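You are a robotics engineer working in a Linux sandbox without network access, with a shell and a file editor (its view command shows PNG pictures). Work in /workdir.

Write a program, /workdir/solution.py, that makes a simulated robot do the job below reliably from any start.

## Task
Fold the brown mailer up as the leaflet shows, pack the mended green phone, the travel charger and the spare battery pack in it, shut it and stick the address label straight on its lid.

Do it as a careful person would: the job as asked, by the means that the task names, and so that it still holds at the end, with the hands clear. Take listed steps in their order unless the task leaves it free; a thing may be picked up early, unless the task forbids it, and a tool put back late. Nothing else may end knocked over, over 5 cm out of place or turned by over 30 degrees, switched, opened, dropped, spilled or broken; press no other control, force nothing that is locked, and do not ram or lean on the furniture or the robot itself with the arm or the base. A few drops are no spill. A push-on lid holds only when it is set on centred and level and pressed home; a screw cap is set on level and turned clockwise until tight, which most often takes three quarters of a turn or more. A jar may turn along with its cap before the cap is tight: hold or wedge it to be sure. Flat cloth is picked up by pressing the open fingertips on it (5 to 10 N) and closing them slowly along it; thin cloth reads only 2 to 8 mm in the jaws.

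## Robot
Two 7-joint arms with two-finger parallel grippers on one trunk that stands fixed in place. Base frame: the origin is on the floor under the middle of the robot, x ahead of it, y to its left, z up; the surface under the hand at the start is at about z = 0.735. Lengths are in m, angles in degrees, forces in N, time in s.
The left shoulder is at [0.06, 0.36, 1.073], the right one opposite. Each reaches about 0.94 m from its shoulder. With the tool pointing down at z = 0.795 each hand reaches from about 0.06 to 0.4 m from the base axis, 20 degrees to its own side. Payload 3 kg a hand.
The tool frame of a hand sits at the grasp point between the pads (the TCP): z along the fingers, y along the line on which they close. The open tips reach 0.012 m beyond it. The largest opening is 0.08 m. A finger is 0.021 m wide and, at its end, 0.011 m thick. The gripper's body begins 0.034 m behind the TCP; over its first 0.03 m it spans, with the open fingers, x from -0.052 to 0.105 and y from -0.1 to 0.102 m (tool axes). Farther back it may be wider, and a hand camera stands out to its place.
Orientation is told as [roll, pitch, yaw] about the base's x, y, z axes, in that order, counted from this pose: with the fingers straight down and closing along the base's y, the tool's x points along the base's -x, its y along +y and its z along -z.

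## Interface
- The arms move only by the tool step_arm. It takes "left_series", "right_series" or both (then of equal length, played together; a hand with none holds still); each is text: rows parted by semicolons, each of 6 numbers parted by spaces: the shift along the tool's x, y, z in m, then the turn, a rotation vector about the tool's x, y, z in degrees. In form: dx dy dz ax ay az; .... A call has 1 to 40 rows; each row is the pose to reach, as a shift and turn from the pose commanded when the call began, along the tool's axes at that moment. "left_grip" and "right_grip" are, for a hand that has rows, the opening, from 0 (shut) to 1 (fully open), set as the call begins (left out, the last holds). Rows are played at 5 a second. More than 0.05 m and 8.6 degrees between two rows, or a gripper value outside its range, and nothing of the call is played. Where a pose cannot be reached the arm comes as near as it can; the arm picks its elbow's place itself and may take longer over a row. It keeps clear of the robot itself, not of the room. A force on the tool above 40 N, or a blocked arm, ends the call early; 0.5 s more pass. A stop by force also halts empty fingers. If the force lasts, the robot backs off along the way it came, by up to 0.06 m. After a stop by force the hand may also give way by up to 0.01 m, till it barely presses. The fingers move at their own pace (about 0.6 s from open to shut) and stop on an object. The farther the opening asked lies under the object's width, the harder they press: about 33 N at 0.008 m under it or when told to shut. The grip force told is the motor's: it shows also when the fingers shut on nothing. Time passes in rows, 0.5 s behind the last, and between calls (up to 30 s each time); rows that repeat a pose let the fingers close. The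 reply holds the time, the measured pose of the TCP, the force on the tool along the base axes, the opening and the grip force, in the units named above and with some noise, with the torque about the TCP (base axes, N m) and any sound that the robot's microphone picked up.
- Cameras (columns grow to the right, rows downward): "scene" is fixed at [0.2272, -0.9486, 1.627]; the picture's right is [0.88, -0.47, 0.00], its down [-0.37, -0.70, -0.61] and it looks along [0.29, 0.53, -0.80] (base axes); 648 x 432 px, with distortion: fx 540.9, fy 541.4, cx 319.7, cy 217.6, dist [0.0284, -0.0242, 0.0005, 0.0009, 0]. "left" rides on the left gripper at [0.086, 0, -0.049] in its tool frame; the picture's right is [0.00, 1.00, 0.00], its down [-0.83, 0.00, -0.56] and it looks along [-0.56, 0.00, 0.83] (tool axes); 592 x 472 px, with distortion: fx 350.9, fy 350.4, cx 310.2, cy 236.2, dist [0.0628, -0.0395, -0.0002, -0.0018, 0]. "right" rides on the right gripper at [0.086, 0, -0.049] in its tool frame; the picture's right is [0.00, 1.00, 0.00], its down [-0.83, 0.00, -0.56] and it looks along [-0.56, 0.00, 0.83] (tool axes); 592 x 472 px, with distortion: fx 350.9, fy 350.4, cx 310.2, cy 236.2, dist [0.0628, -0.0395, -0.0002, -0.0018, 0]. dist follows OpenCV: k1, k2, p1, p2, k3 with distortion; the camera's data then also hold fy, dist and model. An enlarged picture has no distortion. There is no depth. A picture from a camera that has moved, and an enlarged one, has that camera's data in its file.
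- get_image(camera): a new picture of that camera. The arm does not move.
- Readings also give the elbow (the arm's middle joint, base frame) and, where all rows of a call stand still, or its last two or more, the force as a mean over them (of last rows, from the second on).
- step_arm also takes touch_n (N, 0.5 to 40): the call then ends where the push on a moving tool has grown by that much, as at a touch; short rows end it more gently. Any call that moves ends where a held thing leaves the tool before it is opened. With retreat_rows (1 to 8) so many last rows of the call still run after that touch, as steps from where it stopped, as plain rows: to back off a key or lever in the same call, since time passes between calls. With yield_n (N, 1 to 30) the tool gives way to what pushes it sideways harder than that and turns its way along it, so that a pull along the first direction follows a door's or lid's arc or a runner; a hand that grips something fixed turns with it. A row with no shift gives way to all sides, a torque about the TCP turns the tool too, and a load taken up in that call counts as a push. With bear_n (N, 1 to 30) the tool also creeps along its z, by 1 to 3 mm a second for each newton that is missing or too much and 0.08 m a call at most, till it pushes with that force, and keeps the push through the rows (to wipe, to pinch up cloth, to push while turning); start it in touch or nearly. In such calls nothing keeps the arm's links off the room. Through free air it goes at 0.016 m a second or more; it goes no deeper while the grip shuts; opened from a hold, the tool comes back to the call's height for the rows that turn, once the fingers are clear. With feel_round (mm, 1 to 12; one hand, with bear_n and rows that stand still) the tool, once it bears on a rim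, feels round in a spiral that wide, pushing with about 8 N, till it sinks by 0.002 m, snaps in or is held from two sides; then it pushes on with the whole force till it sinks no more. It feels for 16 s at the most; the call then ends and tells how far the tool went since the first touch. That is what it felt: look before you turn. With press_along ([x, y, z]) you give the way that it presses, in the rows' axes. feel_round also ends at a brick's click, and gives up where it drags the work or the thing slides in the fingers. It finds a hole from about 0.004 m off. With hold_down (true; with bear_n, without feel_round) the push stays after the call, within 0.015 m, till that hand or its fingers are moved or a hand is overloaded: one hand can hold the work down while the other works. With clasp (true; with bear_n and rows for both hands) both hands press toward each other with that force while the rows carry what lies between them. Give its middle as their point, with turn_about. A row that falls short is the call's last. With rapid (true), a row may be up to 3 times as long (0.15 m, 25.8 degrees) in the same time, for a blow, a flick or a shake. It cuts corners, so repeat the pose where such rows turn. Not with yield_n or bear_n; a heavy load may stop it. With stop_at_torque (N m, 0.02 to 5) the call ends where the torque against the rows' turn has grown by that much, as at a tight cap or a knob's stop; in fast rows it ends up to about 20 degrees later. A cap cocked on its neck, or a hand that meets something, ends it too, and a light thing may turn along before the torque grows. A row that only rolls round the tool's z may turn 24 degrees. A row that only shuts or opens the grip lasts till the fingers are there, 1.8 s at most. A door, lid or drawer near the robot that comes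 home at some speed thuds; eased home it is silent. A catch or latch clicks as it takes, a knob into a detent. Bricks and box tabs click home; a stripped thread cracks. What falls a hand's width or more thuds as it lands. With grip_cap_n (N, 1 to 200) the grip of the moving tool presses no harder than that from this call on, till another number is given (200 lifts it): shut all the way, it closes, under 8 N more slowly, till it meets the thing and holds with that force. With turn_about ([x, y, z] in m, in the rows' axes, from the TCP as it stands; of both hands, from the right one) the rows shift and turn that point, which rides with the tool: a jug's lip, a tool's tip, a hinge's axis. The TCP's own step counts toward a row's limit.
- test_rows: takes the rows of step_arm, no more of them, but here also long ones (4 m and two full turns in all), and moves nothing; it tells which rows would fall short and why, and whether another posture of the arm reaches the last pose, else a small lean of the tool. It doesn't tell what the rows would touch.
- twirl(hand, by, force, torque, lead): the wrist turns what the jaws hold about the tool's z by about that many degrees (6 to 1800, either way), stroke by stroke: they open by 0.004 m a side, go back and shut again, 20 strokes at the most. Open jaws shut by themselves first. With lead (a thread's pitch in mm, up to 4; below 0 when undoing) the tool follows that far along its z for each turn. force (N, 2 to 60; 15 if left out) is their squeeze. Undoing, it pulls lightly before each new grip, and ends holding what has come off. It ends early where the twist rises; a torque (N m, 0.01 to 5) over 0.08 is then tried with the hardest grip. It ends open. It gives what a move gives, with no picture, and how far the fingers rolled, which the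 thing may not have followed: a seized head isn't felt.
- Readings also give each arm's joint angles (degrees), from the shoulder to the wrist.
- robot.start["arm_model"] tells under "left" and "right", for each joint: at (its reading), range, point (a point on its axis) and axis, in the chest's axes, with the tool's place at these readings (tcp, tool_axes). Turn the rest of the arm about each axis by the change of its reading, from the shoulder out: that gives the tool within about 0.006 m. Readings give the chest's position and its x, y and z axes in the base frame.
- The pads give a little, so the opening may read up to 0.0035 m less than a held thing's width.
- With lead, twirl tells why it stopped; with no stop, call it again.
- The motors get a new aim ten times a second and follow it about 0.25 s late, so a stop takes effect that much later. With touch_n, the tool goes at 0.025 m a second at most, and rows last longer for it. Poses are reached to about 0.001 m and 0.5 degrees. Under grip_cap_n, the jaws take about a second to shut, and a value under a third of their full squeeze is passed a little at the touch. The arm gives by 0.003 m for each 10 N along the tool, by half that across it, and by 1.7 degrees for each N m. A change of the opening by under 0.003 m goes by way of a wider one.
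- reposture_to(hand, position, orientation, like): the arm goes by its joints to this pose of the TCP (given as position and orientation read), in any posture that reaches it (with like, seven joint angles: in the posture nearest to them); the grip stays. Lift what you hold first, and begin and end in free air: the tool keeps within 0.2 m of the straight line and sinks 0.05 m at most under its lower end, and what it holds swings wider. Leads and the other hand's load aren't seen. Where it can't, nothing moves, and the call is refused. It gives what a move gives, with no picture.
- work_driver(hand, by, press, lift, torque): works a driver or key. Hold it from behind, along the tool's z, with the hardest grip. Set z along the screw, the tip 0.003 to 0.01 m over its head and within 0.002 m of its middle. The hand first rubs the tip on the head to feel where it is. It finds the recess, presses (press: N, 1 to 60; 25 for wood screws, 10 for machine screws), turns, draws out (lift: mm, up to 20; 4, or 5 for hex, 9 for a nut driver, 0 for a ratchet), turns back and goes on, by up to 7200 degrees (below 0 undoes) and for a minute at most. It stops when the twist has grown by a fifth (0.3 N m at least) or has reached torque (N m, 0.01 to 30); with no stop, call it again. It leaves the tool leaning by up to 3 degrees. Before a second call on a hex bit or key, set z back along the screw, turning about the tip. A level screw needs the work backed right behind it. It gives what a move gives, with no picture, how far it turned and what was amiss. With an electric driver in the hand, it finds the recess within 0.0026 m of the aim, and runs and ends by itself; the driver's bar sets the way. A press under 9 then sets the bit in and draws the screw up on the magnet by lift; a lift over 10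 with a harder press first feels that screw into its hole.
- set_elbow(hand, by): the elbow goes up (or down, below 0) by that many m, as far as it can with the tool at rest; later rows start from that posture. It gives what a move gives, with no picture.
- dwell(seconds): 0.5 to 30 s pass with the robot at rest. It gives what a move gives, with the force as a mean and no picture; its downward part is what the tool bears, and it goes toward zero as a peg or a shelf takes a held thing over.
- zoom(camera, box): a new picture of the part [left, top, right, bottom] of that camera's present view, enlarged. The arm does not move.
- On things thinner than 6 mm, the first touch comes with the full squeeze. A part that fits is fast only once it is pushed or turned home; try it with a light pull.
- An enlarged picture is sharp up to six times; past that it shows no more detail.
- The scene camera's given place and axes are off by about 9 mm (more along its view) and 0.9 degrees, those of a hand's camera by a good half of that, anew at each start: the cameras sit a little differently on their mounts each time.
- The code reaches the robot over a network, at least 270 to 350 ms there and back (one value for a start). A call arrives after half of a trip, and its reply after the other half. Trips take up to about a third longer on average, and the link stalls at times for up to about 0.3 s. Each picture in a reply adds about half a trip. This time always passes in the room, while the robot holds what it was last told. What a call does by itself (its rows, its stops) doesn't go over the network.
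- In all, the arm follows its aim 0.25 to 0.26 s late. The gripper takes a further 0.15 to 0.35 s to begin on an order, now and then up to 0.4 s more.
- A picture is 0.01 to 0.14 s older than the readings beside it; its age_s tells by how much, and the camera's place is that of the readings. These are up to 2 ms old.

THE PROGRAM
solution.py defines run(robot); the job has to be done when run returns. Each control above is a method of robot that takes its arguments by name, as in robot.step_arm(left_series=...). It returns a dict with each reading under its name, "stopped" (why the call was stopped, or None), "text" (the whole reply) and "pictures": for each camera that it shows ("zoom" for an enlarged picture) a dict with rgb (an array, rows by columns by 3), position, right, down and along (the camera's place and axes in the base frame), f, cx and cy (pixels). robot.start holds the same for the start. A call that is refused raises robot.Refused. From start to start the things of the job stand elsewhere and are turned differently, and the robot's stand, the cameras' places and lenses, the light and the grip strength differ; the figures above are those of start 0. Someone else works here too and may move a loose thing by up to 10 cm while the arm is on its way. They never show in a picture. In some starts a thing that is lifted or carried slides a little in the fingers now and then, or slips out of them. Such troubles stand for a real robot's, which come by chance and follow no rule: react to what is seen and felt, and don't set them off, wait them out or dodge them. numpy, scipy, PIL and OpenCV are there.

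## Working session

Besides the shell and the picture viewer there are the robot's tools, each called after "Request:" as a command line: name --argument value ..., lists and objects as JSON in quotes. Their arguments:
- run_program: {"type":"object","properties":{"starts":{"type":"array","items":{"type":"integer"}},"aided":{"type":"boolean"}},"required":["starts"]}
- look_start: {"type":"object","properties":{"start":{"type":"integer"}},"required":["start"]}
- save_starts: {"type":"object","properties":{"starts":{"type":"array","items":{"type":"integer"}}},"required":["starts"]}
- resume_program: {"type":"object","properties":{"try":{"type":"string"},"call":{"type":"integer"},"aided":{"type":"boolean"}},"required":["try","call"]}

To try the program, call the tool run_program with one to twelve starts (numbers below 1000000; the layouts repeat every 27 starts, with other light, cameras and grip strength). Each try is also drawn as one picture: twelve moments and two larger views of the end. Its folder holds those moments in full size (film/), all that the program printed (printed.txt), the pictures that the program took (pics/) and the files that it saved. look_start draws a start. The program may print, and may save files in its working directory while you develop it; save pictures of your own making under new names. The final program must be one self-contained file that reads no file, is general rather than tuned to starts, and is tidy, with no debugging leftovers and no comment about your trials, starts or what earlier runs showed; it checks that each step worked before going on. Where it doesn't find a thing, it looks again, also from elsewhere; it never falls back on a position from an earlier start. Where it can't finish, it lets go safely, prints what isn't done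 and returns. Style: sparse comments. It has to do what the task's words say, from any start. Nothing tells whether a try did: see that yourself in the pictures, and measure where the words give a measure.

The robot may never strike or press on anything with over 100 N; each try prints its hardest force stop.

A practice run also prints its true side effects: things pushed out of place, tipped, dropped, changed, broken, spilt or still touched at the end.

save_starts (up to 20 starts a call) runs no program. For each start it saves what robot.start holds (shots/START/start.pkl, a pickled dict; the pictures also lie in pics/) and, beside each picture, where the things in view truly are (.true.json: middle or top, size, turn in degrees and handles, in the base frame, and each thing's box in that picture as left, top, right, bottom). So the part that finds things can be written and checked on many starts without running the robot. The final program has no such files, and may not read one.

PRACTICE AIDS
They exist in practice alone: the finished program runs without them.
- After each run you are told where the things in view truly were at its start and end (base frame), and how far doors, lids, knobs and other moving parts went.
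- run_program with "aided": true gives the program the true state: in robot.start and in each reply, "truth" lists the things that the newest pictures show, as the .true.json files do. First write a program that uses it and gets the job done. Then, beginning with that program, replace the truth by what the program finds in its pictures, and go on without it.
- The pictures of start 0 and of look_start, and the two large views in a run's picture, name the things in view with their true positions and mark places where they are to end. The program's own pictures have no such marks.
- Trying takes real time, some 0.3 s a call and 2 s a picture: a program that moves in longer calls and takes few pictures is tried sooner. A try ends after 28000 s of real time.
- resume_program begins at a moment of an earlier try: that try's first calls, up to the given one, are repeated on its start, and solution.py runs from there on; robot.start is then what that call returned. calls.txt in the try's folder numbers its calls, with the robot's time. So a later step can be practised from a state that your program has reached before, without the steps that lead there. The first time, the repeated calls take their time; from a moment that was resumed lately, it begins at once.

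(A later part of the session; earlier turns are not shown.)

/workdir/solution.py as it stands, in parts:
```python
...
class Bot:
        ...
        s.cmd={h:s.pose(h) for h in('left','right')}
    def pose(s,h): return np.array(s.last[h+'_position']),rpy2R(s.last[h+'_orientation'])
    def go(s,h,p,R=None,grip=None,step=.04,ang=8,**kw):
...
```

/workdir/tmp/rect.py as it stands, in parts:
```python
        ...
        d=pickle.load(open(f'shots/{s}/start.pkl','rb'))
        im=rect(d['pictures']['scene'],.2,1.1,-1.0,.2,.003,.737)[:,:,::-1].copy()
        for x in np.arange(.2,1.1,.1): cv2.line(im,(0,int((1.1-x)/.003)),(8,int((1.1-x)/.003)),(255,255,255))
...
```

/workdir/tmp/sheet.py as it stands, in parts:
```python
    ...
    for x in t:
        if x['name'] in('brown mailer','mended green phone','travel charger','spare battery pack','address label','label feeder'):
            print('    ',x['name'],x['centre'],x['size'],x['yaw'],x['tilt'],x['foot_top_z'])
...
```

View /workdir/tmp/rect.png

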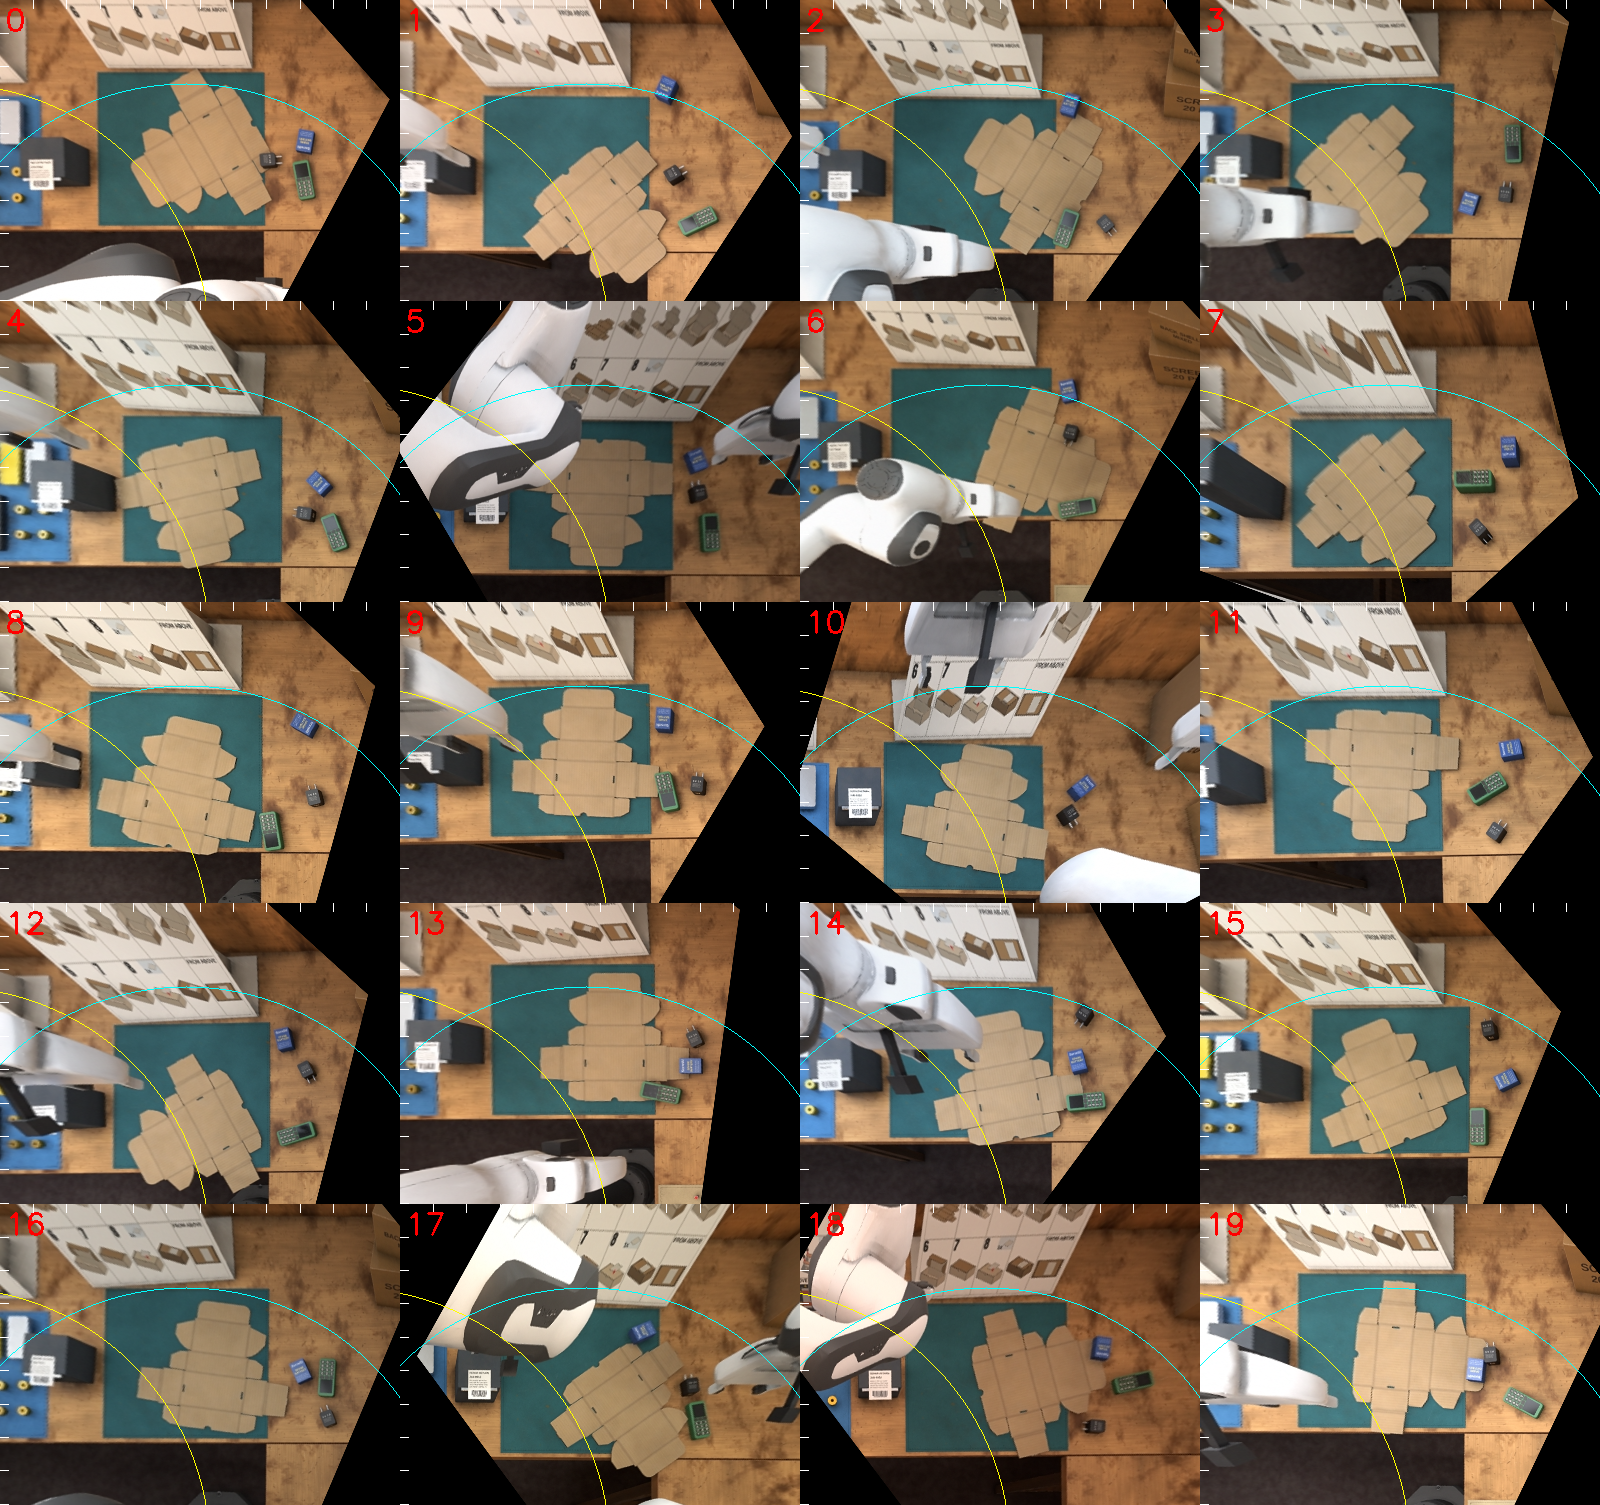

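```bash
cd /workdir; mkdir -p dev; cat > dev/lib.py <<'E'
import numpy as np, cv2, time, pickle
from scipy.spatial.transform import Rotation as Rot
np.set_printoptions(precision=4,suppress=True,linewidth=200)
R0=np.diag([-1.,1.,-1.])
UP=np.array([0,0,1.])
def rpy2R(o): return Rot.from_euler('xyz',o,degrees=True).as_matrix()@R0
def R2rpy(R): return Rot.from_matrix(R@R0.T).as_euler('xyz',degrees=True)
def rot(axis,deg):
    a=np.array(axis,float); return Rot.from_rotvec(a/np.linalg.norm(a)*deg,degrees=True).as_matrix()
def Rz(d): return rot(UP,d)
def unit(v):
    v=np.array(v,float); return v/np.linalg.norm(v)
def frame(z,x=None,y=None):
    z=unit(z)
    if x is not None:
        x=np.array(x,float); x=unit(x-z*(x@z)); return np.c_[x,np.cross(z,x),z]
    y=np.array(y,float); y=unit(y-z*(y@z)); return np.c_[np.cross(y,z),y,z]
def interp(a,b,step=.04,ang=8):
    rv=Rot.from_matrix(a[1].T@b[1]).as_rotvec(degrees=True)
    n=int(max(1,np.ceil(np.linalg.norm(b[0]-a[0])/step),np.ceil(np.linalg.norm(rv)/ang)))
    return [(a[0]+(b[0]-a[0])*k/n,a[1]@Rot.from_rotvec(rv*k/n,degrees=True).as_matrix()) for k in range(1,n+1)]
class Bot:
    def __init__(s,robot):
        s.r=robot; s.last=robot.start; s.verbose=True
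        s.cmd={h:s.pose(h) for h in('left','right')}
    def pose(s,h): return np.array(s.last[h+'_position']),rpy2R(s.last[h+'_orientation'])
    def force(s,h): return np.array(s.last[h+'_force'])
    def sync(s,h): s.cmd[h]=s.pose(h)
    def rows(s,h,poses):
        p0,Ra=s.cmd[h]
        return ';'.join(' '.join('%.5f'%v for v in np.r_[Ra.T@(p-p0),Rot.from_matrix(Ra.T@R).as_rotvec(degrees=True)]) for p,R in poses)
    def play(s,paths,grip={},**kw):
        n=max(len(v) for v in paths.values())
        paths={h:v+[v[-1]]*(n-len(v)) for h,v in paths.items()}
        for i in range(0,n,40):
            a={h+'_series':s.rows(h,v[i:i+40]) for h,v in paths.items()}
            if i==0: a.update({h+'_grip':g for h,g in grip.items() if g is not None})
            s.last=s.r.step_arm(**a,**kw)
            for h,v in paths.items(): s.cmd[h]=v[i:i+40][-1]
            if s.last['stopped'] or 'bear_n' in kw:
                for h in paths: s.sync(h)
            if s.verbose:
                for h,v in paths.items():
                    p,R=s.pose(h)
                    print('#%d t=%.1f'%(s.r._n,s.last['time']),h,p,'err',np.round((p-v[i:i+40][-1][0])*1000,1),'%.1f'%np.linalg.norm(Rot.from_matrix(R.T@v[i:i+40][-1][1]).as_rotvec(degrees=True)),'F',s.force(h),'w',s.last[h+'_gripper_width'],s.last['stopped'] or '',s.extra())
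            if s.last['stopped']: break
        return s.last
    def extra(s):
        return ' | '.join(l for l in s.last['text'].split('\n') if not l.startswith(('time','left_','right_','chest','left joints','right joints')))
    def go(s,h,p,R=None,grip=None,step=.04,ang=8,hold=0,**kw):
        R=s.cmd[h][1] if R is None else R
        path=interp(s.cmd[h],(np.array(p,float),R),step,ang)
        return s.play({h:path+[path[-1]]*hold},{h:grip},**kw)
    def via(s,h,poses,grip=None,step=.04,ang=8,hold=0,**kw):
        path=[];cur=s.cmd[h]
        for q in poses:
            q=(np.array(q[0],float),q[1]); path+=interp(cur,q,step,ang); cur=q
        return s.play({h:path+[path[-1]]*hold},{h:grip},**kw)
    def pic(s,cam,box=None,show=True):
        r=s.r.get_image(camera=cam) if box is None else s.r.zoom(camera=cam,box=[float(v) for v in box])
        if 'truth' in r:
            s.truth={t['name']:t for t in r['truth']}
            if show: print('  pic #%d'%s.r._n,cam,{k.replace('brown mailer ',''):t['now'] for k,t in s.truth.items() if 'now' in t},[(t['centre'],t['yaw'],t['tilt']) for k,t in s.truth.items() if k=='brown mailer'])
        return list(r['pictures'].values())[0]
def project(pic,P):
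    R=np.array([pic['right'],pic['down'],pic['along']]);q=(np.array(P)-np.array(pic['position']))@R.T
    z=np.maximum(q[...,2],1e-3);x=q[...,0]/z;y=q[...,1]/z
    if pic.get('dist') is not None:
        k1,k2,p1,p2,k3=pic['dist'];r2=np.minimum(x*x+y*y,1.6);g=1+k1*r2+k2*r2**2+k3*r2**3
        x,y=x*g+2*p1*x*y+p2*(r2+2*x*x),y*g+p1*(r2+2*y*y)+2*p2*x*y
    return np.stack([pic['f']*x+pic['cx'],pic.get('fy',pic['f'])*y+pic['cy']],-1)
def zoom_at(b,cam,ref,P,half):
    u,v=project(ref,P); H,W=ref['rgb'].shape[:2]; hh=half*H/W
    u=np.clip(u,half,W-half); v=np.clip(v,hh,H-hh)
    return b.pic(cam,[u-half,v-hh,u+half,v+hh])
E
cat > dev/e1.py <<'E'
def run(robot):
    b=Bot(robot); t0=time.time()
    T={t['name']:t for t in robot.start['truth']}
    m=T['brown mailer']; c=np.array(m['centre']); M=Rz(m['yaw'])
    b.go('left',[.4,.1,1.05])
    R=Rz(m['yaw']+90)@rpy2R([0,34,0])
    cam=c+M@[0,.08,.40]
    p=cam-R@[.086,0,-.049]
    b.go('right',p,R)
    for i in range(3): b.go('right',p,R)
    print(b.last['text'])
    ref=b.pic('right'); pics=[ref]
    for x in(-.16,0,.16):
        for y in(-.05,.08,.2):
            pics.append(zoom_at(b,'right',ref,c+M@[x,y,0],75))
    pickle.dump((pics,b.truth),open('e1.pkl','wb'))
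    print('real',time.time()-t0)
    b.go('right',c+[0,0,.05],Rz(m['yaw']+90)@R0,grip=0,hold=2)
    print('real',time.time()-t0)
    b.go('right',c+[0,0,.0],touch_n=2,step=.005)
    print(b.last['text'])
    p=b.cmd['right'][0]
    b.go('right',p,hold=3)
    for k in range(1,4): b.go('right',p-[0,0,.001*k],hold=3)
    b.go('right',p+[0,0,.02],hold=4)
    print('real',time.time()-t0)
    s=robot.start['pictures']['scene']
    zoom_at(b,'scene',s,p+[0,0,.05],70)
    b.pic('right')
    b.go('right',p+[0,0,.02],grip=1,hold=4)
    b.pic('right')
    zoom_at(b,'scene',s,p+[0,0,.05],70)
    zoom_at(b,'scene',s,np.array(T['address label']['centre']),60)
E
cat dev/lib.py dev/e1.py > solution.py
```

```text
(no output)
```

Request:
run_program --starts '[10]' --aided true

```text
start 10: the program ran to its end; ended at 31 s after 28 calls; force stops 0; side effects: none; picture: runs/005_start10/film.png
truly, at the start (base frame, m): brown mailer middle [0.437, -0.342, 0.738], turned -99.0 degrees; mended green phone middle [0.349, -0.674, 0.743], turned -160.0 degrees; brown mailer inside top [0.441, -0.343, 0.74], turned -99.0 degrees; travel charger middle [0.482, -0.625, 0.745], turned 124.0 degrees; spare battery pack middle [0.575, -0.665, 0.743], turned -141.0 degrees; address label middle [0.458, 0.022, 0.81], turned -89.0 degrees; label feeder middle [0.501, 0.023, 0.772], turned -89.0 degrees; brown mailer right inner wall middle [0.406, -0.53, 0.738], turned to -0.0 degrees (shut 90.0, open 0.0); brown mailer right wall top middle [0.411, -0.498, 0.738], turned to -0.0 degrees (shut 90.0, open 0.0); brown mailer left inner wall middle [0.468, -0.154, 0.738], turned to -0.0 degrees (shut 90.0, open 0.0); brown mailer right front ear middle [0.339, -0.44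, 0.738], turned to -0.0 degrees (shut 90.0, open 0.0); brown mailer right outer wall middle [0.417, -0.464, 0.738], turned to -0.0 degrees (shut 90.0, open 0.0); brown mailer left wall top middle [0.462, -0.186, 0.738], turned to -0.0 degrees (shut 90.0, open 0.0); brown mailer left outer wall middle [0.457, -0.22, 0.738], turned to -0.0 degrees (shut 90.0, open 0.0); brown mailer right back ear middle [0.498, -0.466, 0.738], turned to 0.0 degrees (shut 90.0, open 0.0); brown mailer left front ear middle [0.376, -0.218, 0.738], turned to -0.0 degrees (shut 90.0, open 0.0)
truly, at the end (base frame, m): brown mailer middle [0.437, -0.342, 0.738], turned -99.0 degrees; mended green phone middle [0.349, -0.674, 0.743], turned -160.0 degrees; brown mailer inside top [0.441, -0.343, 0.74], turned -99.0 degrees; travel charger middle [0.482, -0.625, 0.745], turned 124.0 degrees; address label middle [0.458, 0.022, 0.81], turned -89.0 degrees; brown mailer front wall middle [0.356, -0.329, 0.739], turned to 0.0 degrees (shut 90.0, open 0.0); brown mailer back wall middle [0.518, -0.355, 0.739], turned to 0.0 degrees (shut 90.0, open 0.0); brown mailer left outer wall middle [0.457, -0.22, 0.739], turned to 0.0 degrees (shut 90.0, open 0.0); brown mailer right outer wall middle [0.416, -0.464, 0.739], turned to 0.0 degrees (shut 90.0, open 0.0); brown mailer left front ear middle [0.375, -0.218, 0.739], turned to 0.0 degrees (shut 90.0, open 0.0); brown mailer left back ear middle [0.534, -0.244, 0.739], turned to 0.0 degrees (shut 90.0, open 0.0); brown mailer right front ear middle [0.339, -0.44, 0.739], turned to 0.0 degrees (shut 90.0, open 0.0); brown mailer right back ear middle [0.498, -0.466, 0.739], turned to 0.0 degrees (shut 90.0, open 0.0); brown mailer left wall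 top middle [0.462, -0.186, 0.739], turned to -0.0 degrees (shut 90.0, open 0.0); brown mailer right wall top middle [0.411, -0.498, 0.739], turned to -0.0 degrees (shut 90.0, open 0.0); brown mailer lid middle [0.597, -0.369, 0.739], turned to -0.0 degrees (shut 90.0, open 0.0)
truly, parts that move: brown mailer right inner wall turns from 90 (shut) to 0 (open) degrees: -0 at the start, -0 to -0 on the way, -0 at the end; brown mailer right wall top turns from 90 (shut) to 0 (open) degrees: -0 at the start, -0 to -0 on the way, -0 at the end; brown mailer left inner wall turns from 90 (shut) to 0 (open) degrees: -0 at the start, -0 to -0 on the way, -0 at the end; brown mailer right front ear turns from 90 (shut) to 0 (open) degrees: -0 at the start, -0 to -0 on the way, 0 at the end; brown mailer right outer wall turns from 90 (shut) to 0 (open) degrees: -0 at the start, -0 to -0 on the way, 0 at the end; brown mailer left wall top turns from 90 (shut) to 0 (open) degrees: -0 at the start, -0 to -0 on the way, -0 at the end; brown mailer left outer wall turns from 90 (shut) to 0 (open) degrees: -0 at the start, -0 to -0 on the way, 0 at the end; brown mailer right back ear turns from 90 (shut) to 0 (open) degrees: 0 at the start, 0 to 0 on the way, 0 at the end
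gripper_force: 22.2
right_joint angles: [-5.4, 21.1, 3.1, 156.0, -20.5, 2.9, 27.0]
right_elbow: [0.2493, -0.3732, 1.3363]
right joints allow a turn about the tool's z of: [160.0, -270.0]
chest position: [-0.0002, 0.0, 1.073]
chest axes: [[1.0, 0.0, 0.0001], [0.0, 1.0, 0.0], [-0.0001, 0.0, 1.0]]
stopped in row 10 (right hand): the force on the tool changed by as much as was asked; the commanded pose now lies on the row's line, as far along as the tool got
#19 t=19.3 right [ 0.436  -0.3424  0.752 ] err [ 0.  -0.1  0. ] 0.0 F [-0.3  0.7  0.1] w 0.0  
#20 t=20.9 right [ 0.436  -0.3424  0.752 ] err [ 0.  -0.1  1. ] 0.0 F [-0.6 -0.1  3.3] w 0.0  
#21 t=22.5 right [ 0.436  -0.3424  0.7519] err [ 0.  -0.1  1.9] 0.0 F [-1.4 -0.7  5.2] w 0.0  
#22 t=24.1 right [ 0.436  -0.3424  0.7519] err [ 0.  -0.1  2.9] 0.1 F [-3.5 -0.7 12. ] w 0.0  
#23 t=25.9 right [ 0.435  -0.3396  0.7699] err [-1.   2.7 -2.1] 0.1 F [ 0.1  1.  -0.4] w 0.0  
real 41.37276005744934
  pic #24 scene {'front wall': 0.0, 'back wall': 0.0, 'left outer wall': 0.0, 'right outer wall': 0.0, 'left front ear': 0.0, 'left back ear': 0.0, 'right front ear': 0.0, 'right back ear': 0.0, 'left wall top': -0.0, 'right wall top': -0.0} [([0.437, -0.342, 0.738], -99.0, 0)]
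  pic #25 right {'front wall': 0.0, 'back wall': 0.0, 'left outer wall': 0.0, 'right outer wall': 0.0, 'left front ear': 0.0, 'left back ear': 0.0, 'right front ear': 0.0, 'right back ear': 0.0, 'left wall top': -0.0, 'right wall top': -0.0, 'lid': -0.0} [([0.437, -0.342, 0.738], -99.0, 0)]
#26 t=29.3 right [ 0.435  -0.3396  0.7699] err [-1.   2.7 -2.1] 0.1 F [-0.9 -0.9  0. ] w 0.08  
  pic #27 right {'front wall': 0.0, 'back wall': 0.0, 'left outer wall': 0.0, 'right outer wall': 0.0, 'left front ear': 0.0, 'left back ear': 0.0, 'right front ear': 0.0, 'right back ear': 0.0, 'left wall top': -0.0, 'right wall top': -0.0, 'lid': -0.0} [([0.437, -0.342, 0.738], -99.0, 0)]
  pic #28 scene {'front wall': 0.0, 'back wall': 0.0, 'left outer wall': 0.0, 'right outer wall': 0.0, 'left front ear': 0.0, 'left back ear': 0.0, 'right front ear': 0.0, 'right back ear': 0.0, 'left wall top': -0.0, 'right wall top': -0.0, 'lid': -0.0} [([0.437, -0.342, 0.738], -99.0, 0)]
  pic #29 scene {'front wall': 0.0, 'back wall': 0.0, 'left outer wall': 0.0, 'right outer wall': 0.0, 'left front ear': 0.0, 'left back ear': 0.0, 'right front ear': 0.0, 'right back ear': 0.0, 'left wall top': -0.0, 'right wall top': -0.0, 'lid': -0.0} [([0.437, -0.342, 0.738], -99.0, 0)]
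```

```bash
cd /workdir; cat runs/*_start10/printed.txt; ls runs/*_start10 runs/*_start10/pics
```

```text
#2 t=2.0 left [0.3972 0.0987 1.0503] err [-2.8 -1.3  0.3] 0.1 F [0.9 0.4 0.6] w 0.08  
#3 t=4.3 right [ 0.5612 -0.3612  1.052 ] err [1.8 0.2 2.7] 0.2 F [ 0.7 -1.1 -0.2] w 0.0802  
#4 t=5.3 right [ 0.5607 -0.3616  1.0525] err [ 1.3 -0.2  3.2] 0.3 F [-0.2 -0.7 -0.4] w 0.0802  
#5 t=6.3 right [ 0.5607 -0.3616  1.0525] err [ 1.3 -0.2  3.2] 0.3 F [ 0.1 -0.2  0.1] w 0.0802  
#6 t=7.4 right [ 0.5607 -0.3616  1.0525] err [ 1.3 -0.2  3.2] 0.3 F [-0.3  0.5  0.4] w 0.0802  
time: 7.4
left_position: [0.3983, 0.0985, 1.0501]
left_orientation: [0.0, 0.0, 0.0]
left_force: [0.0, -0.2, -0.5]
left_mean force: [-0.22, -0.19, 0.06]
left_torque: [-0.01, 0.01, 0.03]
left_gripper_width: 0.08
left_gripper_force: 0.2
left_joint angles: [42.0, -19.4, -4.1, 142.6, -1.6, 56.8, 39.0]
left_elbow: [0.0447, 0.3814, 1.3978]
right_position: [0.5607, -0.3616, 1.0525]
right_orientation: [0.1, 33.7, -9.1]
right_force: [-0.3, 0.5, 0.4]
right_mean force: [0.13, 0.04, 0.08]
right_torque: [-0.01, 0.0, 0.02]
right_gripper_width: 0.0802
right_gripper_force: 0.0
right_joint angles: [-19.6, 15.0, 19.6, 100.6, 0.6, 98.6, 9.8]
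right_elbow: [0.2154, -0.3872, 1.3572]
right joints allow a turn about the tool's z of: [110.0, -270.0]
chest position: [-0.0001, 0.0, 1.073]
chest axes: [[1.0, 0.0, 0.0], [0.0, 1.0, 0.0], [0.0, 0.0, 1.0]]
  pic #7 right {'lid': -0.0, 'back wall': -0.0, 'left lid wing': 0.0, 'right lid wing': 0.0, 'tuck flap': -0.0, 'left back ear': 0.0, 'right back ear': 0.0} [([0.437, -0.342, 0.738], -99.0, 0)]
  pic #8 right {'lid': -0.0, 'back wall': -0.0, 'left lid wing': 0.0, 'right lid wing': 0.0, 'tuck flap': -0.0, 'left back ear': 0.0, 'right back ear': 0.0} [([0.437, -0.342, 0.738], -99.0, 0)]
  pic #9 right {'lid': -0.0, 'back wall': -0.0, 'left lid wing': 0.0, 'right lid wing': 0.0, 'tuck flap': -0.0, 'left back ear': 0.0, 'right back ear': 0.0} [([0.437, -0.342, 0.738], -99.0, 0)]
  pic #10 right {'lid': -0.0, 'back wall': -0.0, 'left lid wing': 0.0, 'right lid wing': 0.0, 'tuck flap': -0.0, 'left back ear': 0.0, 'right back ear': 0.0} [([0.437, -0.342, 0.738], -99.0, 0)]
  pic #11 right {'lid': -0.0, 'back wall': -0.0, 'left lid wing': 0.0, 'right lid wing': 0.0, 'tuck flap': -0.0, 'left back ear': 0.0, 'right back ear': 0.0} [([0.437, -0.342, 0.738], -99.0, 0)]
  pic #12 right {'lid': -0.0, 'back wall': -0.0, 'left lid wing': 0.0, 'right lid wing': 0.0, 'tuck flap': -0.0, 'left back ear': 0.0, 'right back ear': 0.0} [([0.437, -0.342, 0.738], -99.0, 0)]
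  pic #13 right {'lid': -0.0, 'back wall': -0.0, 'left lid wing': 0.0, 'right lid wing': 0.0, 'tuck flap': -0.0, 'left back ear': 0.0, 'right back ear': 0.0} [([0.437, -0.342, 0.738], -99.0, 0)]
  pic #14 right {'lid': -0.0, 'back wall': -0.0, 'left lid wing': 0.0, 'right lid wing': 0.0, 'tuck flap': -0.0, 'left back ear': 0.0, 'right back ear': 0.0} [([0.437, -0.342, 0.738], -99.0, 0)]
  pic #15 right {'lid': -0.0, 'back wall': -0.0, 'left lid wing': 0.0, 'right lid wing': 0.0, 'tuck flap': -0.0, 'left back ear': 0.0, 'right back ear': 0.0} [([0.437, -0.342, 0.738], -99.0, 0)]
  pic #16 right {'lid': -0.0, 'back wall': -0.0, 'left lid wing': 0.0, 'right lid wing': 0.0, 'tuck flap': -0.0, 'left back ear': 0.0, 'right back ear': 0.0} [([0.437, -0.342, 0.738], -99.0, 0)]
real 22.10422372817993
#17 t=14.9 right [ 0.4384 -0.3426  0.788 ] err [ 1.4 -0.6  0. ] 0.2 F [0.  0.4 0.3] w 0.0  
real 25.155438661575317
#18 t=17.7 right [ 0.436  -0.3423  0.752 ] err [-1.  -0.3 14. ] 0.1 F [0.5 0.4 1.1] w 0.0 stopped in row 10 (right hand): the force on the tool changed by as much as was asked; the commanded pose now lies on the row's line, as far along as the tool got stopped in row 10 (right hand): the force on the tool changed by as much as was asked; the commanded pose now lies on the row's line, as far along as the tool got
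time: 17.7
left_position: [0.3983, 0.0986, 1.0501]
left_orientation: [0.0, 0.0, 0.0]
left_force: [0.1, 1.0, 0.8]
left_torque: [-0.01, 0.0, -0.03]
left_gripper_width: 0.08
left_gripper_force: 0.0
left_joint angles: [42.0, -19.4, -4.1, 142.6, -1.6, 56.8, 39.0]
left_elbow: [0.0447, 0.3814, 1.3978]
right_position: [0.436, -0.3423, 0.752]
right_orientation: [0.1, -0.1, -9.0]
right_force: [0.5, 0.4, 1.1]
right_torque: [0.02, -0.01, -0.02]
right_gripper_width: 0.0
right_gripper_force: 22.2
right_joint angles: [-5.4, 21.1, 3.1, 156.0, -20.5, 2.9, 27.0]
right_elbow: [0.2493, -0.3732, 1.3363]
right joints allow a turn about the tool's z of: [160.0, -270.0]
chest position: [-0.0002, 0.0, 1.073]
chest axes: [[1.0, 0.0, 0.0001], [0.0, 1.0, 0.0], [-0.0001, 0.0, 1.0]]
stopped in row 10 (right hand): the force on the tool changed by as much as was asked; the commanded pose now lies on the row's line, as far along as the tool got
#19 t=19.3 right [ 0.436  -0.3424  0.752 ] err [ 0.  -0.1  0. ] 0.0 F [-0.3  0.7  0.1] w 0.0  
#20 t=20.9 right [ 0.436  -0.3424  0.752 ] err [ 0.  -0.1  1. ] 0.0 F [-0.6 -0.1  3.3] w 0.0  
#21 t=22.5 right [ 0.436  -0.3424  0.7519] err [ 0.  -0.1  1.9] 0.0 F [-1.4 -0.7  5.2] w 0.0  
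#22 t=24.1 right [ 0.436  -0.3424  0.7519] err [ 0.  -0.1  2.9] 0.1 F [-3.5 -0.7 12. ] w 0.0  
#23 t=25.9 right [ 0.435  -0.3396  0.7699] err [-1.   2.7 -2.1] 0.1 F [ 0.1  1.  -0.4] w 0.0  
real 41.37276005744934
  pic #24 scene {'front wall': 0.0, 'back wall': 0.0, 'left outer wall': 0.0, 'right outer wall': 0.0, 'left front ear': 0.0, 'left back ear': 0.0, 'right front ear': 0.0, 'right back ear': 0.0, 'left wall top': -0.0, 'right wall top': -0.0} [([0.437, -0.342, 0.738], -99.0, 0)]
  pic #25 right {'front wall': 0.0, 'back wall': 0.0, 'left outer wall': 0.0, 'right outer wall': 0.0, 'left front ear': 0.0, 'left back ear': 0.0, 'right front ear': 0.0, 'right back ear': 0.0, 'left wall top': -0.0, 'right wall top': -0.0, 'lid': -0.0} [([0.437, -0.342, 0.738], -99.0, 0)]
#26 t=29.3 right [ 0.435  -0.3396  0.7699] err [-1.   2.7 -2.1] 0.1 F [-0.9 -0.9  0. ] w 0.08  
  pic #27 right {'front wall': 0.0, 'back wall': 0.0, 'left outer wall': 0.0, 'right outer wall': 0.0, 'left front ear': 0.0, 'left back ear': 0.0, 'right front ear': 0.0, 'right back ear': 0.0, 'left wall top': -0.0, 'right wall top': -0.0, 'lid': -0.0} [([0.437, -0.342, 0.738], -99.0, 0)]
  pic #28 scene {'front wall': 0.0, 'back wall': 0.0, 'left outer wall': 0.0, 'right outer wall': 0.0, 'left front ear': 0.0, 'left back ear': 0.0, 'right front ear': 0.0, 'right back ear': 0.0, 'left wall top': -0.0, 'right wall top': -0.0, 'lid': -0.0} [([0.437, -0.342, 0.738], -99.0, 0)]
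  pic #29 scene {'front wall': 0.0, 'back wall': 0.0, 'left outer wall': 0.0, 'right outer wall': 0.0, 'left front ear': 0.0, 'left back ear': 0.0, 'right front ear': 0.0, 'right back ear': 0.0, 'left wall top': -0.0, 'right wall top': -0.0, 'lid': -0.0} [([0.437, -0.342, 0.738], -99.0, 0)]
runs/005_start10:
calls.txt
e1.pkl
film
film.png
pics
printed.txt
solution.py

runs/005_start10/pics:
000_left.json
000_left.png
000_right.json
000_right.png
000_scene.json
000_scene.png
007_right.json
007_right.png
008_zoom.json
008_zoom.png
009_zoom.json
009_zoom.png
010_zoom.json
010_zoom.png
011_zoom.json
011_zoom.png
012_zoom.json
012_zoom.png
013_zoom.json
013_zoom.png
014_zoom.json
014_zoom.png
016_zoom.json
016_zoom.png
017_zoom.json
017_zoom.png
027_zoom.json
027_zoom.png
028_right.json
028_right.png
031_right.json
031_right.png
032_zoom.json
032_zoom.png
033_zoom.json
033_zoom.png
```

```bash
cd /workdir; cat > tmp/outl.py <<'E'
import pickle,sys,numpy as np,cv2
sys.path.insert(0,'dev'); from lib import *
pics,truth=pickle.load(open('runs/005_start10/e1.pkl','rb'))
c=np.array([.437,-.342,.740]);M=Rz(-99.4)
res=.0004
X,Y=np.meshgrid(np.arange(-.24,.24,res),np.arange(.285,-.13,-res))
P=c+np.stack([X,Y,X*0],-1)@M.T
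out=np.zeros(X.shape+(3,),np.uint8)
for p in pics:
    uv=project(p,P).astype(np.float32);H,W=p['rgb'].shape[:2]
    ok=(uv[...,0]>1)&(uv[...,0]<W-2)&(uv[...,1]>1)&(uv[...,1]<H-2)
    out[ok]=cv2.remap(p['rgb'],uv[...,0],uv[...,1],cv2.INTER_LINEAR)[ok]
cv2.imwrite('tmp/outl.png',out[:,:,::-1])
print({k:v for k,v in pics[1].items() if k!='rgb'})
ims=[cv2.imread('runs/005_start10/pics/%s.png'%n) for n in('027_zoom','028_right','032_zoom','033_zoom')]
ims=[cv2.resize(i,(600,int(600*i.shape[0]/i.shape[1]))) for i in ims]
ims=[np.vstack([i,np.zeros((480-i.shape[0],600,3),np.uint8)]) for i in ims]
cv2.imwrite('tmp/a.png',np.vstack([np.hstack(ims[:2]),np.hstack(ims[2:])]))
E
python3 tmp/outl.py
```

```text
{'position': array([ 0.515 , -0.3558,  1.1412]), 'right': array([0.1587, 0.9873, 0.0018]), 'down': array([ 0.9873, -0.1587,  0.0089]), 'along': array([ 0.0091,  0.0004, -1.    ]), 'f': 1408.4, 'cx': -263.9, 'cy': 703.4, 'age_s': 0.047}
```

View /workdir/tmp/outl.png

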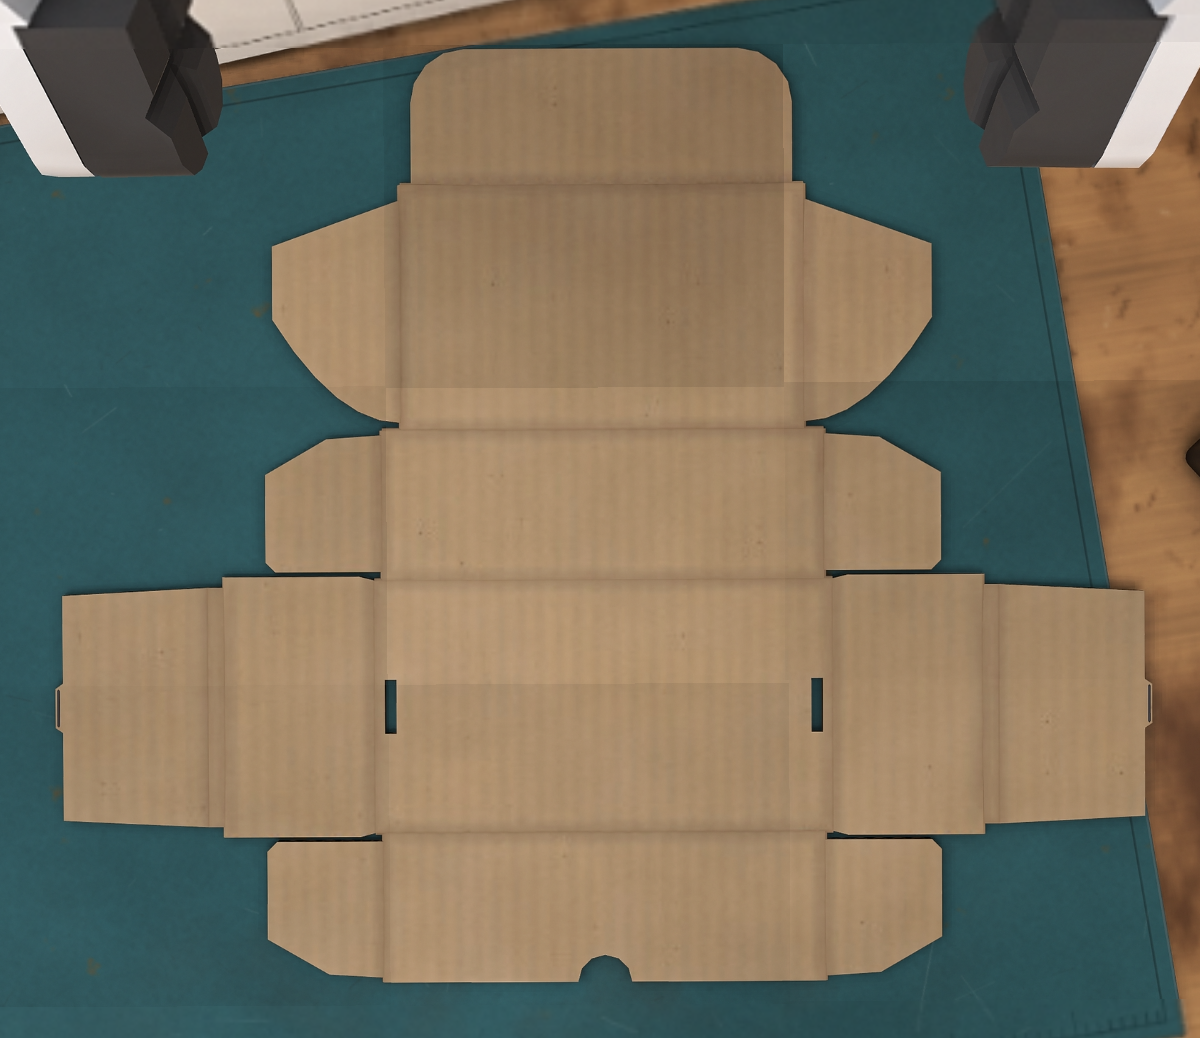

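View /workdir/tmp/a.png

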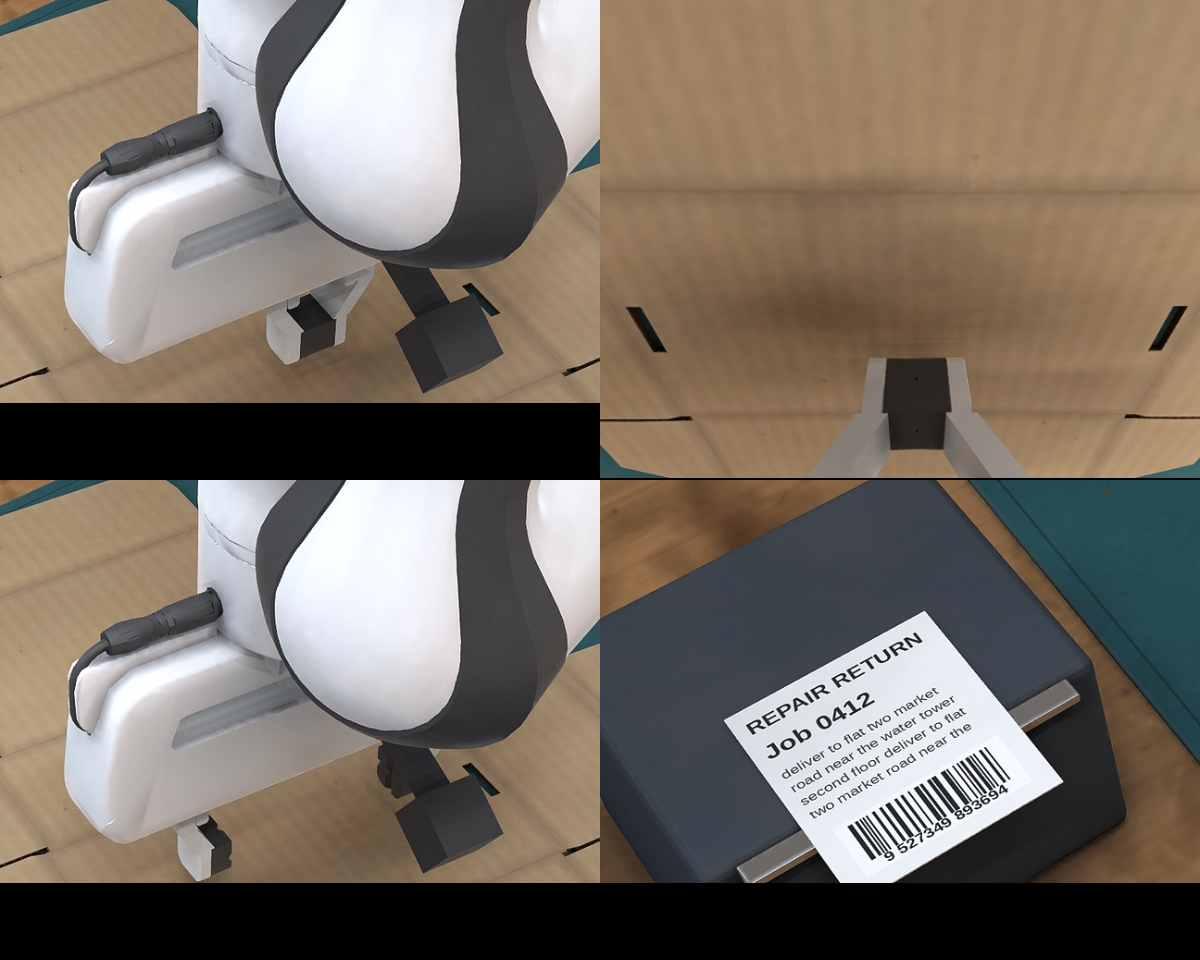

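```bash
cd /workdir; python3 - <<'E'
s=open('dev/lib.py').read()
s=s.replace("s.last['stopped'] or '',s.extra())","s.extra()[:150].replace('the force on the tool changed by as much as was asked; the commanded pose now lies on the row\\'s line, as far along as the tool got','touch'))")
s=s.replace("""    def via(""","""    def exact(s,h,p,R=None,tol=.0006,n=3,**kw):
        R=s.cmd[h][1] if R is None else R
        s.go(h,p,R,hold=1,**kw)
        for i in range(n):
            if np.linalg.norm(s.pose(h)[0]-p)<tol: break
            s.sync(h); s.go(h,p,R,hold=1)
        s.sync(h)
    def via(""")
s=s.replace("s.extra()[:150].replace(","s.extra().replace(")
open('dev/lib.py','w').write(s)
E
cat > dev/e2.py <<'E'
def run(robot):
    b=Bot(robot); t0=time.time()
    c=np.array([.4365,-.3422,.7385]);M=Rz(-99.15)
    W=lambda x,y,z:c+M@np.array([x,y,z])/1000
    sc=robot.start['pictures']['scene']
    RL=M@frame([.45,0,-1],x=[-1,0,0])
    b.go('left',W(-75,0,150),RL,grip=0)
    b.go('left',W(-75,0,25),RL,hold=1)
    b.go('left',W(-75,0,5),RL,touch_n=3,step=.005)
    b.go('left',b.cmd['left'][0],bear_n=12,hold_down=True,hold=5)
    RR=M@frame([0,0,-1],x=[0,-1,0])
    b.go('right',W(70,-130,120),RR,grip=0)
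    b.exact('right',W(70,-130,20),RR)
    b.go('right',W(70,-130,5),touch_n=2,step=.005)
    p=b.cmd['right'][0]; print('mat',p)
    b.go('right',p+M@[0,.02,0],touch_n=4,step=.004)
    p=b.cmd['right'][0]; q=M.T@(p-c)*1000; print('edge',q)
    zoom_at(b,'scene',sc,W(70,-100,0),90)
    L=60.4
    def at(a,d): 
        a=np.radians(a); return p+M@np.array([0,L-(L-d)*np.cos(a),(L-d)*np.sin(a)])/1000
    for a0 in(0,10,20,30,40):
        b.via('right',[(at(a0+k*2.5,2.0),RR) for k in range(1,5)],hold=2)
        print(b.last.get('right_mean force'),b.last['left_force'])
        zoom_at(b,'scene',sc,W(0,-80,20),90)
    b.go('right',b.cmd['right'][0]+M@[0,-.04,.03])
    zoom_at(b,'scene',sc,W(0,-80,20),90)
E
cat dev/lib.py dev/e2.py > solution.py
```

```text
(no output)
```

Request:
run_program --starts '[10]' --aided true

```text
start 10: the program ran to its end; ended at 35 s after 24 calls; force stops 0; side effects: pk box is still touched; picture: runs/006_start10/film.png
truly, at the start (base frame, m): brown mailer middle [0.437, -0.342, 0.738], turned -99.0 degrees; mended green phone middle [0.349, -0.674, 0.743], turned -160.0 degrees; brown mailer inside top [0.441, -0.343, 0.74], turned -99.0 degrees; travel charger middle [0.482, -0.625, 0.745], turned 124.0 degrees; spare battery pack middle [0.575, -0.665, 0.743], turned -141.0 degrees; address label middle [0.458, 0.022, 0.81], turned -89.0 degrees; label feeder middle [0.501, 0.023, 0.772], turned -89.0 degrees; brown mailer right inner wall middle [0.406, -0.53, 0.738], turned to -0.0 degrees (shut 90.0, open 0.0); brown mailer right wall top middle [0.411, -0.498, 0.738], turned to -0.0 degrees (shut 90.0, open 0.0); brown mailer left inner wall middle [0.468, -0.154, 0.738], turned to -0.0 degrees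 (shut 90.0, open 0.0); brown mailer right front ear middle [0.339, -0.44, 0.738], turned to -0.0 degrees (shut 90.0, open 0.0); brown mailer right outer wall middle [0.417, -0.464, 0.738], turned to -0.0 degrees (shut 90.0, open 0.0); brown mailer left wall top middle [0.462, -0.186, 0.738], turned to -0.0 degrees (shut 90.0, open 0.0); brown mailer left outer wall middle [0.457, -0.22, 0.738], turned to -0.0 degrees (shut 90.0, open 0.0); brown mailer right back ear middle [0.498, -0.466, 0.738], turned to 0.0 degrees (shut 90.0, open 0.0); brown mailer left front ear middle [0.376, -0.218, 0.738], turned to -0.0 degrees (shut 90.0, open 0.0)
truly, at the end (base frame, m): brown mailer middle [0.437, -0.343, 0.738], turned -99.0 degrees; mended green phone middle [0.349, -0.674, 0.743], turned -160.0 degrees; brown mailer inside top [0.441, -0.343, 0.74], turned -99.0 degrees; travel charger middle [0.482, -0.625, 0.745], turned 124.0 degrees; spare battery pack middle [0.575, -0.665, 0.743], turned -141.0 degrees; address label middle [0.458, 0.022, 0.81], turned -89.0 degrees; brown mailer left outer wall middle [0.457, -0.22, 0.739], turned to 0.0 degrees (shut 90.0, open 0.0); brown mailer left wall top middle [0.463, -0.187, 0.739], turned to -0.0 degrees (shut 90.0, open 0.0); brown mailer left back ear middle [0.535, -0.245, 0.739], turned to 0.0 degrees (shut 90.0, open 0.0); brown mailer left front ear middle [0.376, -0.218, 0.739], turned to 0.0 degrees (shut 90.0, open 0.0); brown mailer back wall middle [0.518, -0.356, 0.738], turned to 0.0 degrees (shut 90.0, open 0.0); brown mailer front wall middle [0.356, -0.329, 0.739], turned to 0.0 degrees (shut 90.0, open 0.0); brown mailer left inner wall middle [0.468, -0.154, 0.739], turned to -0.0 degrees (shut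 90.0, open 0.0); brown mailer right front ear middle [0.339, -0.44, 0.739], turned to -0.0 degrees (shut 90.0, open 0.0); brown mailer left lid wing middle [0.614, -0.266, 0.738], turned to 0.0 degrees (shut 90.0, open 0.0); brown mailer lid middle [0.597, -0.369, 0.739], turned to -0.0 degrees (shut 90.0, open 0.0)
truly, parts that move: brown mailer right inner wall turns from 90 (shut) to 0 (open) degrees: -0 at the start, -0 to -0 on the way, -0 at the end; brown mailer right wall top turns from 90 (shut) to 0 (open) degrees: -0 at the start, -0 to -0 on the way, -0 at the end; brown mailer left inner wall turns from 90 (shut) to 0 (open) degrees: -0 at the start, -0 to -0 on the way, -0 at the end; brown mailer right front ear turns from 90 (shut) to 0 (open) degrees: -0 at the start, -0 to -0 on the way, -0 at the end; brown mailer right outer wall turns from 90 (shut) to 0 (open) degrees: -0 at the start, -0 to -0 on the way, -0 at the end; brown mailer left wall top turns from 90 (shut) to 0 (open) degrees: -0 at the start, -0 to -0 on the way, -0 at the end; brown mailer left outer wall turns from 90 (shut) to 0 (open) degrees: -0 at the start, -0 to -0 on the way, 0 at the end; brown mailer right back ear turns from 90 (shut) to 0 (open) degrees: 0 at the start, 0 to 0 on the way, 0 at the end
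16, 0.15] [-1.9, 3.3, 12.6]
  pic #15 scene {'left outer wall': 0.0, 'left wall top': -0.0, 'right front ear': -0.0, 'left back ear': 0.0, 'left front ear': 0.0, 'back wall': 0.0, 'front wall': 0.0, 'left inner wall': -0.0, 'right outer wall': -0.0, 'right wall top': -0.0} [([0.437, -0.342, 0.738], -99.0, 0)]
#16 t=24.6 right [ 0.3319 -0.4066  0.8314] err [  9.7 -11.9  67.9] 0.3 F [ 0.1 -0.6 -0.1] w 0.0 
[0.35, 0.35, -0.28] [-1.6, 3.2, 12.0]
  pic #17 scene {'left outer wall': 0.0, 'left wall top': -0.0, 'left back ear': 0.0, 'left front ear': 0.0, 'right front ear': -0.0, 'back wall': 0.0, 'front wall': 0.0, 'left inner wall': -0.0, 'right outer wall': -0.0, 'right wall top': -0.0} [([0.437, -0.342, 0.738], -99.0, 0)]
#18 t=27.1 right [ 0.3355 -0.4081  0.84  ] err [  9.  -12.7  67.3] 0.3 F [-0.4  0.7  0.2] w 0.0 
[-0.01, 0.1, 0.33] [-1.5, 3.8, 11.7]
  pic #19 scene {'left outer wall': 0.0, 'left wall top': -0.0, 'left back ear': 0.0, 'left front ear': 0.0, 'right front ear': -0.0, 'back wall': 0.0, 'front wall': 0.0, 'left inner wall': -0.0, 'right outer wall': -0.0, 'right wall top': -0.0} [([0.437, -0.342, 0.738], -99.0, 0)]
#20 t=29.6 right [ 0.3412 -0.408   0.8489] err [  9.  -11.7  67.9] 0.3 F [-0.5  0.7 -0.3] w 0.0 
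[-0.28, 0.12, -0.06] [-0.1, 3.7, 12.2]
  pic #21 scene {'left outer wall': 0.0, 'left wall top': -0.0, 'left back ear': 0.0, 'left front ear': 0.0, 'back wall': 0.0, 'front wall': 0.0, 'right front ear': -0.0, 'left inner wall': -0.0, 'right outer wall': -0.0, 'right wall top': -0.0} [([0.437, -0.343, 0.738], -99.0, 0)]
#22 t=32.1 right [ 0.349  -0.4104  0.8563] err [  9.7 -12.9  68.1] 0.3 F [ 0.1  0.2 -0.2] w 0.0 
[-0.37, 0.33, 0.36] [-1.4, 3.9, 11.3]
  pic #23 scene {'left outer wall': 0.0, 'left wall top': -0.0, 'left back ear': 0.0, 'left front ear': 0.0, 'back wall': 0.0, 'front wall': 0.0, 'left inner wall': -0.0, 'right front ear': -0.0, 'right outer wall': -0.0, 'right wall top': -0.0} [([0.437, -0.343, 0.738], -99.0, 0)]
#24 t=34.1 right [ 0.3139 -0.4038  0.883 ] err [ 14.1 -12.7  64.8] 0.5 F [ 0.2  0.1 -0.5] w 0.0 right hand out of reach, approached as far as the arm can: row 2 (row 2: joint 2, 4 at its end (1 is at the shoulder); short by 0.007 m and 0.0 degrees)
  pic #25 scene {'left outer wall': 0.0, 'left wall top': -0.0, 'left back ear': 0.0, 'left front ear': 0.0, 'back wall': 0.0, 'front wall': 0.0, 'left inner wall': -0.0, 'right front ear': -0.0, 'left lid wing': 0.0, 'lid': -0.0} [([0.437, -0.343, 0.738], -99.0, 0)]
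```

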